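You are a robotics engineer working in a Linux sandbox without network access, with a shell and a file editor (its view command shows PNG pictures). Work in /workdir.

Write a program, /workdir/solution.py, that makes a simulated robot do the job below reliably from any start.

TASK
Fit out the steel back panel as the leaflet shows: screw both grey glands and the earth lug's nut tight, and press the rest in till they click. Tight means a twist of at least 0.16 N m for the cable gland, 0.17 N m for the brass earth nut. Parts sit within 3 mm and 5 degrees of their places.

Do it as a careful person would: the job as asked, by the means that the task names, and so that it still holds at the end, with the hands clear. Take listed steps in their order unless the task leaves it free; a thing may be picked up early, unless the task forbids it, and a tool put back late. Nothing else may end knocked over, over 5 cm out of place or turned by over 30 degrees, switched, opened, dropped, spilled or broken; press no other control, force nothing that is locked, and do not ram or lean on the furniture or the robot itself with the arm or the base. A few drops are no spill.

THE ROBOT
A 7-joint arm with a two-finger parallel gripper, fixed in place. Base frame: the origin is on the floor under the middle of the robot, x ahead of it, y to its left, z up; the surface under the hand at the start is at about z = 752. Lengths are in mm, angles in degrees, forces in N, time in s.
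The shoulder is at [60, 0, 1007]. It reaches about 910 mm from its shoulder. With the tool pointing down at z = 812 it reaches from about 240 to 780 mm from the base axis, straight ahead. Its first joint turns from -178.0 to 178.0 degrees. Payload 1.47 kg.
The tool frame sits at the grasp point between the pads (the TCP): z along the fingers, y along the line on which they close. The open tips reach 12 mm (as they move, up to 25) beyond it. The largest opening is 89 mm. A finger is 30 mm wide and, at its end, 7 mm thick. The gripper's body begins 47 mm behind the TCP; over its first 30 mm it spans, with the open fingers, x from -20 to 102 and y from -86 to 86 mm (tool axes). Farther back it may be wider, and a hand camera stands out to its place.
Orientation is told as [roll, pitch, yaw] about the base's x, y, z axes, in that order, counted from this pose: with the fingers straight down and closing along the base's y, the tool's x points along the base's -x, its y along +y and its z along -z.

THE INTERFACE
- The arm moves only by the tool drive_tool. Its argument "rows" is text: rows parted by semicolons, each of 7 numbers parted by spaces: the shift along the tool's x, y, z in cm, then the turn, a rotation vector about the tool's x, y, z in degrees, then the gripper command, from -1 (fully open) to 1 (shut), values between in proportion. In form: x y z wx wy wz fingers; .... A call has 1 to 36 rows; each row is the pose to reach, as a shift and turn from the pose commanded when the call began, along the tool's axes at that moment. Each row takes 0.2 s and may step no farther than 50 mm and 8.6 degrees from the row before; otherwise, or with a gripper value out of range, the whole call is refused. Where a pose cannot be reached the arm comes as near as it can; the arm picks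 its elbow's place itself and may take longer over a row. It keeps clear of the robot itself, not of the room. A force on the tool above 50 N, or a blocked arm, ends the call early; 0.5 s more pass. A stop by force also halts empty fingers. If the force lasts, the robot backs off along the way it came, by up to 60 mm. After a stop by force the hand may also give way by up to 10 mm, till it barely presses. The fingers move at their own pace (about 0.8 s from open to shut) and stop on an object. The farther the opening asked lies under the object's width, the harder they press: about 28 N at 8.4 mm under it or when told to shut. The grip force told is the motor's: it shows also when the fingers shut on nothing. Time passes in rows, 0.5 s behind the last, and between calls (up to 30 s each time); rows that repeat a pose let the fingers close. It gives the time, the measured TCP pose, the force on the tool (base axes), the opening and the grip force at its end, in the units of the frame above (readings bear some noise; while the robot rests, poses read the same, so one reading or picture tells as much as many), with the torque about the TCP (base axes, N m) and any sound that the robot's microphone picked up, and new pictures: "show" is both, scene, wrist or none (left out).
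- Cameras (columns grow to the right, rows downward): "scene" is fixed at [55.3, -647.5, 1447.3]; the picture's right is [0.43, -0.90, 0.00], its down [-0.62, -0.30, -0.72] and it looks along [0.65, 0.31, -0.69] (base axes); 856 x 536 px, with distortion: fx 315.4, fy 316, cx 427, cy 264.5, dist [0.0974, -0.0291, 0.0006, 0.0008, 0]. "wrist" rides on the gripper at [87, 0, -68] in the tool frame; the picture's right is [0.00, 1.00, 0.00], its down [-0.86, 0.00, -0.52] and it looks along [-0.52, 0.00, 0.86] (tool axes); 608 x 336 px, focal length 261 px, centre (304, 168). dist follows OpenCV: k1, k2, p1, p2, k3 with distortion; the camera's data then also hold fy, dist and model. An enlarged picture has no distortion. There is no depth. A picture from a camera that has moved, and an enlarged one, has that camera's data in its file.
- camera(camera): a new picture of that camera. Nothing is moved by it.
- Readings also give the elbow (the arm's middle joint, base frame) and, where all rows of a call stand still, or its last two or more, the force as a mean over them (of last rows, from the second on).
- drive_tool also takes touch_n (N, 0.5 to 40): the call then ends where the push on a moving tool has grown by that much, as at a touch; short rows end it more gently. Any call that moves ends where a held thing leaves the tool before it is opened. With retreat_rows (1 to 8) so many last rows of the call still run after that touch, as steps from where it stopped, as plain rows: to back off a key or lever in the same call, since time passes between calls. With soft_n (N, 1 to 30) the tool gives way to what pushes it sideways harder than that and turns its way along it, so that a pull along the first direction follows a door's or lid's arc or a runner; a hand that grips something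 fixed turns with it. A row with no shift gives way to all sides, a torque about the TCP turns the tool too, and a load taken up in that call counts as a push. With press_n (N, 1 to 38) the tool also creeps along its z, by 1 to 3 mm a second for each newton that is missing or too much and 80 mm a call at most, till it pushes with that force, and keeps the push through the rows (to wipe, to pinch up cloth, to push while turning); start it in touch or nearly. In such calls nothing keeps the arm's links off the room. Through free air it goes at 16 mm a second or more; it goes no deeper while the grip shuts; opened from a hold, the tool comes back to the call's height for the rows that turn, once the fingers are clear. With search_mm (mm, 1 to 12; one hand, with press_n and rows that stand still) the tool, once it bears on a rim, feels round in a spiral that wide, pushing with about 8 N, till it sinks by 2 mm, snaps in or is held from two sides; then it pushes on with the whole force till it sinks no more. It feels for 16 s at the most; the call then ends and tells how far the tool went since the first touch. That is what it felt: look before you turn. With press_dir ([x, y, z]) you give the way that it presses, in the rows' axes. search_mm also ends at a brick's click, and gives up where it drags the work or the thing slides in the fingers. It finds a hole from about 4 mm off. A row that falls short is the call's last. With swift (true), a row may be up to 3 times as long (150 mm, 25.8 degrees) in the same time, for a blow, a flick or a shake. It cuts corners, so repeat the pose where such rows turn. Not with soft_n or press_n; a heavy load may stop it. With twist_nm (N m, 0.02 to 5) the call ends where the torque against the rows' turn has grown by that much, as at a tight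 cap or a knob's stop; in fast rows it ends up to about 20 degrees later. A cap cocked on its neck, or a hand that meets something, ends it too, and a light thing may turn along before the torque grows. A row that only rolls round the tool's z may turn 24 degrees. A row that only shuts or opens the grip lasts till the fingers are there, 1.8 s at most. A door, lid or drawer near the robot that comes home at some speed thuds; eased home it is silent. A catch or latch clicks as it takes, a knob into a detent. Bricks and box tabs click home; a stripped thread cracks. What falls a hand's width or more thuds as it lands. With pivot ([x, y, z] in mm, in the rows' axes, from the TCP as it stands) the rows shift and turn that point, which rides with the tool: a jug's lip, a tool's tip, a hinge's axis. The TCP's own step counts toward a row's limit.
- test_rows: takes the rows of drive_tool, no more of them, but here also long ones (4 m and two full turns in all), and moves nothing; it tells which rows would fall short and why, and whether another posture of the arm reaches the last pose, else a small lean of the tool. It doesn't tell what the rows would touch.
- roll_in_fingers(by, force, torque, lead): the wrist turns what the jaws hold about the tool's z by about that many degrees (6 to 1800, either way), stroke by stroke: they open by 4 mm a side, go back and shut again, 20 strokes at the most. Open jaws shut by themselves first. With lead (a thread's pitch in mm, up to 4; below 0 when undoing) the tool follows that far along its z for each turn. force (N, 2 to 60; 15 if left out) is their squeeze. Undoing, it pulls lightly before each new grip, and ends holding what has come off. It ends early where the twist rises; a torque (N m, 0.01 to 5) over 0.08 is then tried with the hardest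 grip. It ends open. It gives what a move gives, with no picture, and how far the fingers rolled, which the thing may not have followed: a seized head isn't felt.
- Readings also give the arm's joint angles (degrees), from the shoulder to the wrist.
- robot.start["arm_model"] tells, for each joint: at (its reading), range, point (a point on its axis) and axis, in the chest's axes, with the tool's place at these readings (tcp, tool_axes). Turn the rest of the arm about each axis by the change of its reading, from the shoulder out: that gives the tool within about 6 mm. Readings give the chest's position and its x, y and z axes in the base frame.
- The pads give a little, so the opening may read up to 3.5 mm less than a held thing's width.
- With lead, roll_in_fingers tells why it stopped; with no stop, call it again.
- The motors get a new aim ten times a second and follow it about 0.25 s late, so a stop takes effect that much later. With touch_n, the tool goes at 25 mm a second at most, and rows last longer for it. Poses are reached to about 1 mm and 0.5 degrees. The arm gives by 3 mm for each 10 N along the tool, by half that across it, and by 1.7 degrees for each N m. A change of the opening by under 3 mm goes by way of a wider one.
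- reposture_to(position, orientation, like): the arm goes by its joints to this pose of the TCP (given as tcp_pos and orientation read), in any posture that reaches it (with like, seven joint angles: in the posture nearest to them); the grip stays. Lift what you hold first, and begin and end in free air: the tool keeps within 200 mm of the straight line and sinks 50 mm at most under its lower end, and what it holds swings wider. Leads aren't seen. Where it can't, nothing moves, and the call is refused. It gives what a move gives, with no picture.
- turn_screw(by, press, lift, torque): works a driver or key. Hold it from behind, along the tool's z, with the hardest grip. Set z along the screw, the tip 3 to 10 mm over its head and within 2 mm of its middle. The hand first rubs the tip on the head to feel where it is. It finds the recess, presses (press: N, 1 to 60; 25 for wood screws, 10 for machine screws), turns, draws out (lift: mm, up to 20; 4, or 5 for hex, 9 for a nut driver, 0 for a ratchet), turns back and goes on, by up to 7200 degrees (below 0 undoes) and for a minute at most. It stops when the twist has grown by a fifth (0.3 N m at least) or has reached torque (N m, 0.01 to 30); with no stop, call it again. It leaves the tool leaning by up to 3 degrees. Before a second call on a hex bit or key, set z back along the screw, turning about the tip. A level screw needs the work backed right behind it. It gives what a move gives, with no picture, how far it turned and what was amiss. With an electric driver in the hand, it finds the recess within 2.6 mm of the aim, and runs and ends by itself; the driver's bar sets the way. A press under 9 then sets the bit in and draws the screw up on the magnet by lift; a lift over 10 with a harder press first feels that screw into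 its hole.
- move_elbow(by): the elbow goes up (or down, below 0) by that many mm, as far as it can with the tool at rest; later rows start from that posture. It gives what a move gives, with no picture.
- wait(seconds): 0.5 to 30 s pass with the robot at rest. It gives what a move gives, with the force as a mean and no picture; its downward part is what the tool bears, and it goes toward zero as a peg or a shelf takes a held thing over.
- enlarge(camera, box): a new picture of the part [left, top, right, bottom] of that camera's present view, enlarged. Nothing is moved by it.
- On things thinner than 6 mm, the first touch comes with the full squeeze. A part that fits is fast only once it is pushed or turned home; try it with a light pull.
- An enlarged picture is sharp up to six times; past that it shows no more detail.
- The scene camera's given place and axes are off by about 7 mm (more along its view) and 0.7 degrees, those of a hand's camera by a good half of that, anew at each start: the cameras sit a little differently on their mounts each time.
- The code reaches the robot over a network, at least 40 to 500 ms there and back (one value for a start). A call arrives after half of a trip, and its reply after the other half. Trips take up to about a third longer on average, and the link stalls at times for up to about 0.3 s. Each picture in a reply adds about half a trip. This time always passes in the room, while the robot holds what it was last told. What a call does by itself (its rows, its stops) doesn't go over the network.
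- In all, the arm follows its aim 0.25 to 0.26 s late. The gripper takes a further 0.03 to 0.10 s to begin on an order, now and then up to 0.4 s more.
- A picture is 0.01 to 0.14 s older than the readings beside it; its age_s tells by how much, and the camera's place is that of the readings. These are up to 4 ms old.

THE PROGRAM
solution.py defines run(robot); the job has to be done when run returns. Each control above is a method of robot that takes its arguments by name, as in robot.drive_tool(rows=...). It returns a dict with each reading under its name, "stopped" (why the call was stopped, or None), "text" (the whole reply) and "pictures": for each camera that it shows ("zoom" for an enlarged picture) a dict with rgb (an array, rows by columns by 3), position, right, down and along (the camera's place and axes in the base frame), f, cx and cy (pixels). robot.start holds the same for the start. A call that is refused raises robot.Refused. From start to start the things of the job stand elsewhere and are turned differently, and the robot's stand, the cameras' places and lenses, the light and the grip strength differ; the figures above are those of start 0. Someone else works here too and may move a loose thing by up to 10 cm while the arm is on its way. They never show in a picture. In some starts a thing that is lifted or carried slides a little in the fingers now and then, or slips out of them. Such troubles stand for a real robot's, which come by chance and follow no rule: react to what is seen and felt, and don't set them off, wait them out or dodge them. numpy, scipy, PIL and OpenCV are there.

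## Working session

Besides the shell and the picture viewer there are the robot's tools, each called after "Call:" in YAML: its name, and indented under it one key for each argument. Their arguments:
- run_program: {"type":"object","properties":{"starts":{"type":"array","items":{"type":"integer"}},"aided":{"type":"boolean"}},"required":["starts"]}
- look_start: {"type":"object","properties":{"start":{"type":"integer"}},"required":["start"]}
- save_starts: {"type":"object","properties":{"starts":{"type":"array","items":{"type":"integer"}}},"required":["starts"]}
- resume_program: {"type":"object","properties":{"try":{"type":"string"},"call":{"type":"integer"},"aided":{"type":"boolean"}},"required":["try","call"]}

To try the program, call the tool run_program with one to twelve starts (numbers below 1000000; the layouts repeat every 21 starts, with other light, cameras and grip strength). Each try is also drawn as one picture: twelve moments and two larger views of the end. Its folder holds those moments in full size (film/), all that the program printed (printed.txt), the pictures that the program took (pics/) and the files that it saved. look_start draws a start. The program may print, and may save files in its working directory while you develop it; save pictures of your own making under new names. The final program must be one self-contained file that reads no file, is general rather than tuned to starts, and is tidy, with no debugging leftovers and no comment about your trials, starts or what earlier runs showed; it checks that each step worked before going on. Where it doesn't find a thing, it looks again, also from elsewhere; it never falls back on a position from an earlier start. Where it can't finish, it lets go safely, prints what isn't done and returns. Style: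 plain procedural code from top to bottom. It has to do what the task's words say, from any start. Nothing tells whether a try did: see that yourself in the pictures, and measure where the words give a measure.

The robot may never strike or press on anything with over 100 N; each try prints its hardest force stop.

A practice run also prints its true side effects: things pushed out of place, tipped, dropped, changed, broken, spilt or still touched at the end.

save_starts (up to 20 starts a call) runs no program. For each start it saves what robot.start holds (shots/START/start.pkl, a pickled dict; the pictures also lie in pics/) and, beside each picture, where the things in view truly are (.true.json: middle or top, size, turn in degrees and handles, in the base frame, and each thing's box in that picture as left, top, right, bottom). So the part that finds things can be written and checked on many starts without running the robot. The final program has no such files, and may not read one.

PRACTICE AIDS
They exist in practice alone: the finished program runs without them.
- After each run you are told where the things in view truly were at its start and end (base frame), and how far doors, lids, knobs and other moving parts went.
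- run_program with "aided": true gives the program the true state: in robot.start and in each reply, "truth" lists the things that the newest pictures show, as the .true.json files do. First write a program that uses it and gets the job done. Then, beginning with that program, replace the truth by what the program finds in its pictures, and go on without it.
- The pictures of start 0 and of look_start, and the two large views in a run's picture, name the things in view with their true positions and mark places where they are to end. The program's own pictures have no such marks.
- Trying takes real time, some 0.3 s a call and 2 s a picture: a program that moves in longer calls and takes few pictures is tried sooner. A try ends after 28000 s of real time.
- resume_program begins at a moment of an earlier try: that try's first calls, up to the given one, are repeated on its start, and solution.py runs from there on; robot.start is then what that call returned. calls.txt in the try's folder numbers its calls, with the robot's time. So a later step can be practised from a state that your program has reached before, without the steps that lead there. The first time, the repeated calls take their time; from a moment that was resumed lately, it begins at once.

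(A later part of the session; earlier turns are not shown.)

```bash
cd /workdir && ls && cat final.sh mk.sh && wc -l src/*.py
```

```text
an.sh
ba0.py
cal0.npy
dev.py
devlog.py
e1.py
final.sh
handv.py
last.sh
lg.sh
lib0.py
lint.py
m2.py
memmon.sh
mk.sh
mont.py
mos.py
ortho.py
ov.py
pics
runs
shots
sidev.py
solution.py
src
src_v019
src_v022
src_v024
src_v025
start0
t_all.py
t_cal.py
t_det.py
t_diff.py
t_diff2.py
t_drag.py
t_edge.py
t_fit.py
t_furn.py
t_g16.py
t_gr.py
t_leaf.py
t_list.py
t_lug.py
t_lug2.py
t_lug3.py
t_plan.py
t_ref.py
t_shape.py
t_sweep.py
t_up.py
tile.py
v_close.py
viz
x_err.py
x_jobs.py
x_test.py
cd /workdir; cat $(ls src/[a-z]_*.py) | grep -v '# DEV$' > ${1:-solution.py}
cd /workdir; cat $(ls src/[a-z]_*.py) $1 > solution.py
   63 src/a_head.py
  164 src/b_arm.py
  175 src/c_world.py
  219 src/d_camera.py
  104 src/e_parts.py
  136 src/f_survey.py
  151 src/g_look.py
  184 src/h_grasp.py
  402 src/i_act.py
  155 src/j_job.py
 1753 total
```

```bash
cd /workdir && cat src/a_head.py src/b_arm.py src/c_world.py
```

```text
"""Fits out the steel back panel in the leaflet's order."""
from copy import deepcopy
from itertools import product
from types import SimpleNamespace

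import cv2
import numpy as np
from scipy import ndimage
from scipy.optimize import least_squares
from scipy.spatial import ConvexHull
from scipy.spatial.transform import Rotation

S = SimpleNamespace()  # what is known about the robot and the bench
X, Y, Z = np.eye(3)

# The robot.
DOWN = np.diag([-1.0, 1.0, -1.0])  # the tool's axes at orientation [0, 0, 0]
FULL_OPENING = 89.0
JOINT_LOW = np.array([-170, -72, -1, 16, -115, -40, -166])
JOINT_HIGH = np.array([170, 110, 1, 166, 115, 165, 166])
CAMERA_AT = np.array([87.0, 0.0, -68.0])  # the hand camera in the tool frame
CAMERA_AXES = np.array([[0, 1, 0], [-0.8561, 0, -0.5168], [-0.5168, 0, 0.8561]]).T
FOCAL, WIDTH, HEIGHT = 261.1, 608, 336

# The workplace, in the bench frame: u along the panel, v towards the wall, h above the mat.
PANEL_TOP, BOARD_TOP, NEST_FLOOR, STUD_TOP, LUG_SHEET = 30.0, 15.0, 3.0, 45.5, 1.2
# The leaflet's steps in their order: part, u, v.
PLACES = [("gland", 112, -62), ("gland", 48, -62), ("grommet", -15, -62), ("grommet", -65, -62),
          ("grommet", -115, -62), ("clip", 130, 0), ("clip", 75, 0), ("clip", 20, 0), ("grille", -70, 52),
          ("green lamp", 40, 62), ("red lamp", 95, 62), ("lug", -131, 0), ("nut", -155, 0),
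          ("buffer", 168, 83), ("buffer", -168, 83), ("buffer", 168, -83), ("buffer", -168, -83)]
THREADS = {"gland": (1.5, 0.3, 1050), "nut": (1.0, 0.22, 2130)}  # lead, torque, degrees till it bears
SLACK = 150  # the degrees by which the nut is undone to free the lug
# The panel's holes: u, v, width.
HOLES = np.array([[112, -62, 19], [48, -62, 19], [-15, -62, 19], [-65, -62, 19], [-115, -62, 19],
                  [130, 0, 10], [75, 0, 10], [20, 0, 10], [95, 62, 15], [40, 62, 15],
                  [168, -83, 9], [-168, -83, 9], [168, 83, 9], [-168, 83, 9]], float)
# The round nests in the two parts boards: u, v, width.
NESTS = np.array([[-260, 30, 22], [-260, -30, 22], [-260, -90, 22], [260, 35, 22], [320, 35, 22],
                  [260, -30, 17.5], [315, -30, 17.5],
                  [-315, -35, 11], [-370, -35, 11], [-315, -90, 11], [-370, -90, 11]])
# Fixed shapes, later ones over earlier ones: u from, u to, v from, v to, h.
MAT = (-590, 590, -222, 455, 0)
JIG = [(-210, 210, -117, 117, 8), (-190, 190, -105, 105, PANEL_TOP),
       (-212, -182, 24, 56, 46), (182, 212, 24, 56, 46), (-158, -152, -3, 3, 46),
       (-112, -28, 30, 74, 8)]
BOARDS = [(-400, -230, -125, 125, BOARD_TOP), (230, 400, -125, 125, BOARD_TOP)]
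LUG_REST = (257, 313, 80, 110, 23)
POCKETS = [(-378, -292, 62, 108, NEST_FLOOR)] + [(u - 7, u + 7, -95, -85, NEST_FLOOR) for u in (260, 315, 370)]
ROOM = [(-900, -640, -222, 600, 140), (640, 900, -222, 600, 140), (-900, -760, 100, 600, 320),
        (760, 900, 100, 600, 320), (-900, 900, 455, 600, 2000)]
LEAFLET_SIZE, BIN_SIZE = (426, 193, 270), (152, 236, 128)  # width, depth, height
LEAFLET_LEAN = 30.0
STATIONS = [(-420, -140), (-140, -140), (140, -140), (420, -140), (480, 70), (200, 70), (-200, 70), (-480, 70),
            (-380, 270), (0, 200), (380, 270)]  # where the survey looks
SURVEY_OFFSETS = [(0, 0), (0, 0), (70, -40), (0, 0), (-70, 40), (0, 0)]  # for the looks of one step
MAP_CORNER, MAP_SHAPE = np.array([-900, -320]), (860, 1801)  # height maps have 1 mm cells
MARGINS = (2, 3, 5, 10)  # side room for the hand, from the least that will do to plenty
SKEWS = [(10, 0, 0), (-10, 0, 0), (0, 0, 20), (0, 0, -20), (16, 0, 0), (-16, 0, 0)]  # for parts hard to get at
SLIDES = [(0, 0, 0), (4, 0, 0), (-4, 0, 0), (0, 4, 0), (0, -4, 0), (3, 7, 0), (-3, 7, 0),
          (0, 0, 12), (0, 0, -12)]  # how a part may have moved between the pads: along x, along z, in pitch
STAND_OFF = 62.0  # how far back the hand waits, and looks, before it takes a part
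CLEAR_FIT, FAINT_FIT = 0.33, 0.12  # scores of a fit: beyond doubt, and the least that may be a part


# ---------------------------------------------------------------- geometry

def unit(v):
    v = np.asarray(v, float)
    return v / np.maximum(np.linalg.norm(v, axis=-1, keepdims=True), 1e-9)


def turn(axis, degrees):
    """The matrix (or matrices) of a turn about an axis."""
    vector = unit(axis) * np.asarray(degrees, float)[..., None]
    return Rotation.from_rotvec(vector, degrees=True).as_matrix()


def angle(a, b):
    return np.degrees(np.arccos(np.clip(np.sum(unit(a) * unit(b), -1), -1, 1)))


def swing(a, b):
    """The smallest turn that takes the direction a to the direction b."""
    axis = np.cross(a, b)
    if np.linalg.norm(axis) < 1e-7:
        axis = np.cross(a, X if abs(unit(a)[0]) < 0.9 else Y)
    return turn(axis, angle(a, b))


def plumb(R):
    """A tool's axes with the fingers set straight down."""
    return swing(R[:, 2], -Z) @ R


def turn_between(a, b):
    return np.degrees(Rotation.from_matrix(np.swapaxes(a, -1, -2) @ b).magnitude())


def azimuth(p):
    """The bearing of a point from the arm's first joint."""
    p = np.asarray(p)
    return np.degrees(np.arctan2(p[..., 1] - S.shoulder[1], p[..., 0] - S.shoulder[0]))


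def on_bench(u, v, h=0.0):
    """Bench frame (u along the panel, v towards the wall, h above the mat) to base frame."""
    return S.origin + np.stack(np.broadcast_arrays(u, v, h), -1) @ S.axes.T


def to_bench(p):
    return (np.asarray(p) - S.origin) @ S.axes


# ---------------------------------------------------------------- the arm

def forward(q):
    """Tool poses, joint axes and points on them, for rows of joint angles."""
    model = S.robot.start["arm_model"]
    R = np.tile(np.array(S.robot.start["chest axes"]).T, (len(q), 1, 1))
    t = np.tile(np.array(S.robot.start["chest position"]), (len(q), 1))
    axes, points = [], []
    for j, (axis, point) in enumerate(zip(unit(model["axis"]), np.array(model["point"]))):
        axes.append(R @ axis)
        points.append(R @ point + t)
        R = R @ turn(axis, q[:, j] - model["at"][j])
        t = points[-1] - R @ point
    return (R @ np.array(model["tcp"]) + t, R @ np.array(model["tool_axes"]).T,
            np.stack(axes, 1), np.stack(points, 1))


def inverse(p, R, seed=None):
    """Joint angles with the elbow up for tool poses, and which of them are safely in reach."""
    p, R = np.reshape(p, (-1, 3)), np.reshape(R, (-1, 3, 3))
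    q = np.tile([0.0, 15, 0, 100, 0, 65, 0], (len(p), 1))
    q[:, 0] = azimuth(p - 240 * R[:, :, 2])
    q[:, 6] = (q[:, 0] - np.degrees(np.arctan2(-R[:, 0, 1], R[:, 1, 1]))) % 360 - 180
    if seed is not None:
        q[:] = seed
        q[:, 2] = 0
    free = [0, 1, 3, 4, 5, 6]
    for _ in range(30):
        at, axes_at, axes, points = forward(q)
        miss = np.hstack([(p - at) / 300,
                          Rotation.from_matrix(R @ axes_at.transpose(0, 2, 1)).as_rotvec()])
        if np.abs(miss).max() < 1e-4:
            break
        J = np.concatenate([np.cross(axes, at[:, None] - points) / 300, axes], 2)[:, free]
        step = np.linalg.solve(J @ J.transpose(0, 2, 1) + 5e-4 * np.eye(6), J @ miss[..., None])[..., 0]
        q[:, free] += np.degrees(step / np.maximum(1, np.abs(step).max(1, keepdims=True) / 0.5))
    if seed is None:
        q[:, 6] = (q[:, 6] + 180) % 360 - 180
    inside = np.all((q >= JOINT_LOW) & (q <= JOINT_HIGH), 1)
    return q, inside & (np.abs(miss).max(1) < 2e-3)


def tip_reach(opening):
    """How far the finger tips stand beyond the TCP."""
    return np.sqrt(55.4 ** 2 - (opening / 2 - 8.5) ** 2) - 30.1


def take(reply, aim=None):
    """Keeps a reply's readings, and the pose that the arm is now told to hold."""
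    S.reply = reply
    S.p = np.array(reply["tcp_pos"], float)
    S.R = Rotation.from_euler("xyz", reply["orientation"], degrees=True).as_matrix() @ DOWN
    close = aim and np.linalg.norm(aim[0] - S.p) < 3 and turn_between(aim[1], S.R) < 1.5
    S.aim = aim if close and not reply["stopped"] else (S.p, S.R)
    S.heard += [told[6:].strip() for told in reply["text"].splitlines() if told.startswith("heard:")]
    return reply


def follow(poses, **options):
    """Drives the tool through poses, one a row. False where the arm was stopped."""
    for first in range(0, len(poses), 36):
        p0, R0 = S.aim
        batch = poses[first:first + 36]
        rows = [np.r_[R0.T @ (p - p0) / 10, Rotation.from_matrix(R0.T @ R).as_rotvec(degrees=True),
                      1 - 2 * S.opening / FULL_OPENING] for p, R in batch]
        text = "; ".join(" ".join(f"{value:.4f}" for value in row) for row in rows)
        if take(S.robot.drive_tool(rows=text, **options), batch[-1])["stopped"]:
            return False
    return True


def line(start, end, step=45.0):
    """Poses along a straight way, at most a step apart."""
    vector = Rotation.from_matrix(start[1].T @ end[1]).as_rotvec()
    count = int(max(1, np.ceil(np.linalg.norm(end[0] - start[0]) / step),
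                    np.ceil(np.degrees(np.linalg.norm(vector)) / 8)))
    return [(start[0] + (end[0] - start[0]) * k / count,
             start[1] @ Rotation.from_rotvec(vector * k / count).as_matrix())
            for k in range(1, count + 1)]


def shift(by, step=45.0, **options):
    """Moves the tool straight by a vector."""
    return follow(line(S.aim, (S.aim[0] + by, S.aim[1]), step), **options)


def settle_at(p, R):
    """Brings the measured pose to the one asked for, as near as the joints allow."""
    for tolerance in (0.4, 0.5, 0.6, 0.7, 0.8):
        if np.linalg.norm(p - S.p) < tolerance and turn_between(R, S.R) < 0.6:
            break
        goal = (S.aim[0] + 0.7 * (p - S.p), R @ S.R.T @ S.aim[1])
        if not follow(line(S.aim, goal, 10) + [goal]):
            break


def set_fingers(opening):
    if opening != S.opening:
        S.opening = min(opening, FULL_OPENING)
        follow([S.aim] * 3)


def reposture(q):
    """Goes to a posture by the joints; where the robot plans no such move, by rows along the same way."""
    places, axes = forward(np.linspace(S.reply["joint angles"], q, 25))[:2]
    orientation = Rotation.from_matrix(axes[-1] @ DOWN).as_euler("xyz", degrees=True)
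    try:
        reply = S.robot.reposture_to(position=places[-1].tolist(), orientation=orientation.tolist(), like=q.tolist())
    except S.robot.Refused:
        dev_log("REFUSED", np.round(S.reply["joint angles"]), q.round())  # DEV
        poses = [S.aim, *zip(places[1:], axes[1:])]
        return follow([pose for ends in zip(poses, poses[1:]) for pose in line(*ends, 30)])
    return not take(reply, (places[-1], axes[-1]))["stopped"]


# ---------------------------------------------------------------- what stands in the way

def cells(uv):
    """Columns and rows of bench places in a height map."""
    return np.clip(np.rint(uv[..., :2] - MAP_CORNER), 0, np.array(MAP_SHAPE[::-1]) - 1).astype(np.int32)


def height_at(heights, uv):
    column, row = np.moveaxis(cells(np.asarray(uv)), -1, 0)
    return heights[row, column]


def over_panel(uv):
    return np.all(np.abs(uv[..., :2]) <= [JIG[1][1], JIG[1][3]], -1)


def draw_ground():
    """The height map of all that is fixed."""
    heights = np.zeros(MAP_SHAPE, np.float32)
    for u0, u1, v0, v1, h in JIG + BOARDS + [LUG_REST] + POCKETS + ROOM:
        cv2.rectangle(heights, *cells(np.array([[u0, v0], [u1, v1]])).tolist(), float(h), -1)
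    for holes, floor in ((NESTS, NEST_FLOOR), (HOLES, JIG[0][4])):
        for u, v, width in holes:
            cv2.circle(heights, cells(np.array([u, v])).tolist(), int(width / 2), floor, -1)
    return heights


def map_places(origin, yaw):
    """Every cell's place along and behind a front edge, given by its middle and its turn."""
    v, u = np.indices(MAP_SHAPE, np.float32) + (MAP_CORNER - origin)[::-1, None, None].astype(np.float32)
    cos, sin = np.cos(np.radians(yaw)), np.sin(np.radians(yaw))
    return u * cos + v * sin, v * cos - u * sin


def draw_part(heights, part):
    for points in outline_of(part):
        hull = cv2.convexHull(cells(points))
        left, top, width, height = cv2.boundingRect(hull)
        patch = heights[top:top + height, left:left + width]
        cover = cv2.fillConvexPoly(np.zeros_like(patch), hull - [left, top], float(points[:, 2].max()))
        np.maximum(patch, cover, out=patch)


def grow(heights, margin):
    return cv2.dilate(heights, cv2.getStructuringElement(cv2.MORPH_ELLIPSE, (2 * margin + 1,) * 2))


def update_world(target=None):
    """Height maps of all but a target part (what is known exactly, all, and that grown), and one for travel."""
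    others = [part for part in S.parts if part.solid and part is not target]
    S.exact = np.maximum(S.ground, S.furniture)
    for part in others:
        if part.kind:
            draw_part(S.exact, part)
    S.heights = S.exact.copy()
    for part in others:
        if not part.kind:
            draw_part(S.heights, part)
    S.grown = [grow(S.heights, margin) for margin in MARGINS]
    S.room = S.heights.copy()
    if target is not None:
        draw_part(S.room, target)
    S.room = grow(S.room, MARGINS[-1])


def outline_of(part):
    """A part's convex pieces in the bench frame; a wide post while its pose isn't known."""
    if part.kind:
        return [to_bench(part.p + piece @ part.R.T) for piece in KINDS[part.kind].pieces]
    return [to_bench(part.p) + ring(60 if part.width > 45 else 21, 22)]


def box_points(xs, ys, zs, spacing):
    """Points all over the faces of a box."""
    grid = np.stack(np.meshgrid(*[np.linspace(a, b, int(np.ceil(abs(b - a) / spacing)) + 1)
                                  for a, b in (xs, ys, zs)], indexing="ij"), -1)
    inner = np.zeros(grid.shape[:3], bool)
    inner[1:-1, 1:-1, 1:-1] = True
    return grid[~inner]


def hand_points(opening):
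    """Points on the fingers and on the rest of the hand, in the tool frame."""
    y, z = opening / 2, tip_reach(opening)
    finger = np.vstack([box_points((-15, 15), (y, y + 7), (z - 12, z), 3.5),
                        box_points((-15, 15), (y, y + 7), (z - 38, z - 16), 7),
                        box_points((-8, 8), (y + 12.5, y + 12.5), (z - 42, z - 8), 5)])
    link = np.vstack([box_points((-13, 13), (min(y + out, 86),) * 2, (z - back - 12, z - back), 13)
                      for out, back in ((14, 42), (26, 50), (38, 59), (49, 67))])
    body = np.vstack([link, link * [1, -1, 1], box_points((-20, 30), (-51, 51), (-90, -47), 15),
                      box_points((-38, 38), (-45, 45), (-240, -100), 20),
                      box_points((-55, -31), (-17, 17), (-117, -81), 12),
                      box_points((45, 110), (-35, 35), (-105, -60), 15)])
    return np.vstack([finger, finger * [1, -1, 1]]), body


def gap(p, R, points, heights):
    """For each pose, the least height of points in the tool frame over a height map."""
    least = np.empty(len(p))
    for first in range(0, len(p), 200):
        batch = slice(first, first + 200)
        places = to_bench(p[batch])[:, None] + points @ (R[batch].transpose(0, 2, 1) @ S.axes)
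        least[batch] = (places[..., 2] - height_at(heights, places)).min(1)
    return least


def in_sight(points, eyes):
    """Whether nothing in the height map stands between points and eyes."""
    start = to_bench(points)
    way = unit(to_bench(eyes) - start)
    steps = np.array([1.5, 3, 5, 8, 12, 17, 24, 33, 45, 60, 85, 120, 160])
    places = start[..., None, :] + way[..., None, :] * steps[:, None]
    return (places[..., 2] > height_at(S.exact, places)).all(-1)


def arm_clear(q):
    """Whether the wrist and the forearm stay off the room, for rows of joint angles."""
    joints = to_bench(forward(q)[3])
    middles = np.stack([joints[:, 6], joints[:, 5], 0.7 * joints[:, 5] + 0.3 * joints[:, 3]], 1)
    places = middles[:, :, None] + np.vstack([ring(62, -25, 10), ring(35, -62, 6)])
    return (places[..., 2] > height_at(S.room, places)).all((1, 2))


def hand_clear(p, R, above=12.0):
    """Whether the hand as it is now, with what it holds, has room to pass through poses."""
    fingers, body = hand_points(S.opening if S.held is None else S.reply["opening"])
    if S.held is not None:
        fingers = np.vstack([fingers, S.held.p + KINDS[S.held.kind].points @ S.held.R.T])
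    return (gap(p, R, fingers[::3], S.room) > above) & (gap(p, R, body, S.room) > 4)


def passable(q0, q1, here=None):
    """Whether the way between two postures is clear; the hand may leave a cramped pose here."""
    way = np.linspace(q0, q1, int(np.abs(q1 - q0)[:6].max() / 1.5 + abs(q1 - q0)[6] / 10) + 2)
    p, R = forward(way)[:2]
    clear = hand_clear(p, R) & arm_clear(way)
    if here:
        clear |= (np.linalg.norm(p - here[0], axis=1) + 3 * turn_between(R, here[1]) < 25) & (p[:, 2] > p[0, 2] - 1)
    return clear.all()


def ways_out(p, R, q, here=None):
    """Postures above and beside a pose that are reached from it in the clear, each with its cost."""
    inward = unit((S.shoulder - p) * [1, 1, 0])
    sides = [0 * Z, 50 * inward, -60 * inward, -70 * S.axes[:, 1], 140 * inward]
    offsets = np.array([rise * Z + side for rise in (25, 60, 120, 200, 300) for side in sides])
    over, fine = inverse(p + offsets, np.tile(R, (len(offsets), 1, 1)))
    costs = np.linalg.norm(offsets * [0.6, 0.6, 1], axis=1)
    return [(0, q)] + [(cost, stop) for cost, stop in zip(costs[fine], over[fine]) if passable(q, stop, here)]


def travel(p, R):
    """Goes to a pose in free air by the joints, by the lowest clear way."""
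    (goal,), (reachable,) = inverse(p, R)
    start, here = np.array(S.reply["joint angles"]), (S.p, S.R)
    if not reachable:
        return False
    stops = [start, goal]
    if not passable(start, goal, here):
        pairs = product(ways_out(*here, start, here), ways_out(p, R, goal))
        pairs = sorted(pairs, key=lambda ends: ends[0][0] + ends[1][0])
        stops = next(([start, a, b, goal] for (_, a), (_, b) in pairs if passable(a, b, here)), None)
    if stops is None:
        dev_log("NO WAY", to_bench(S.p).round(), to_bench(p).round())  # DEV
        return False
    for a, b in zip(stops, stops[1:]):
        if a is b:
            continue
        for q in np.linspace(a, b, int(np.abs(b - a)[:6].max() / 65) + 2)[1:]:
            if not reposture(q):
                dev_log("TRAVEL STOP", to_bench(S.p).round(), S.reply["stopped"])  # DEV
                return False
    return np.linalg.norm(S.p - p) < 15 and turn_between(S.R, R) < 5 and follow([(p, R)])
```

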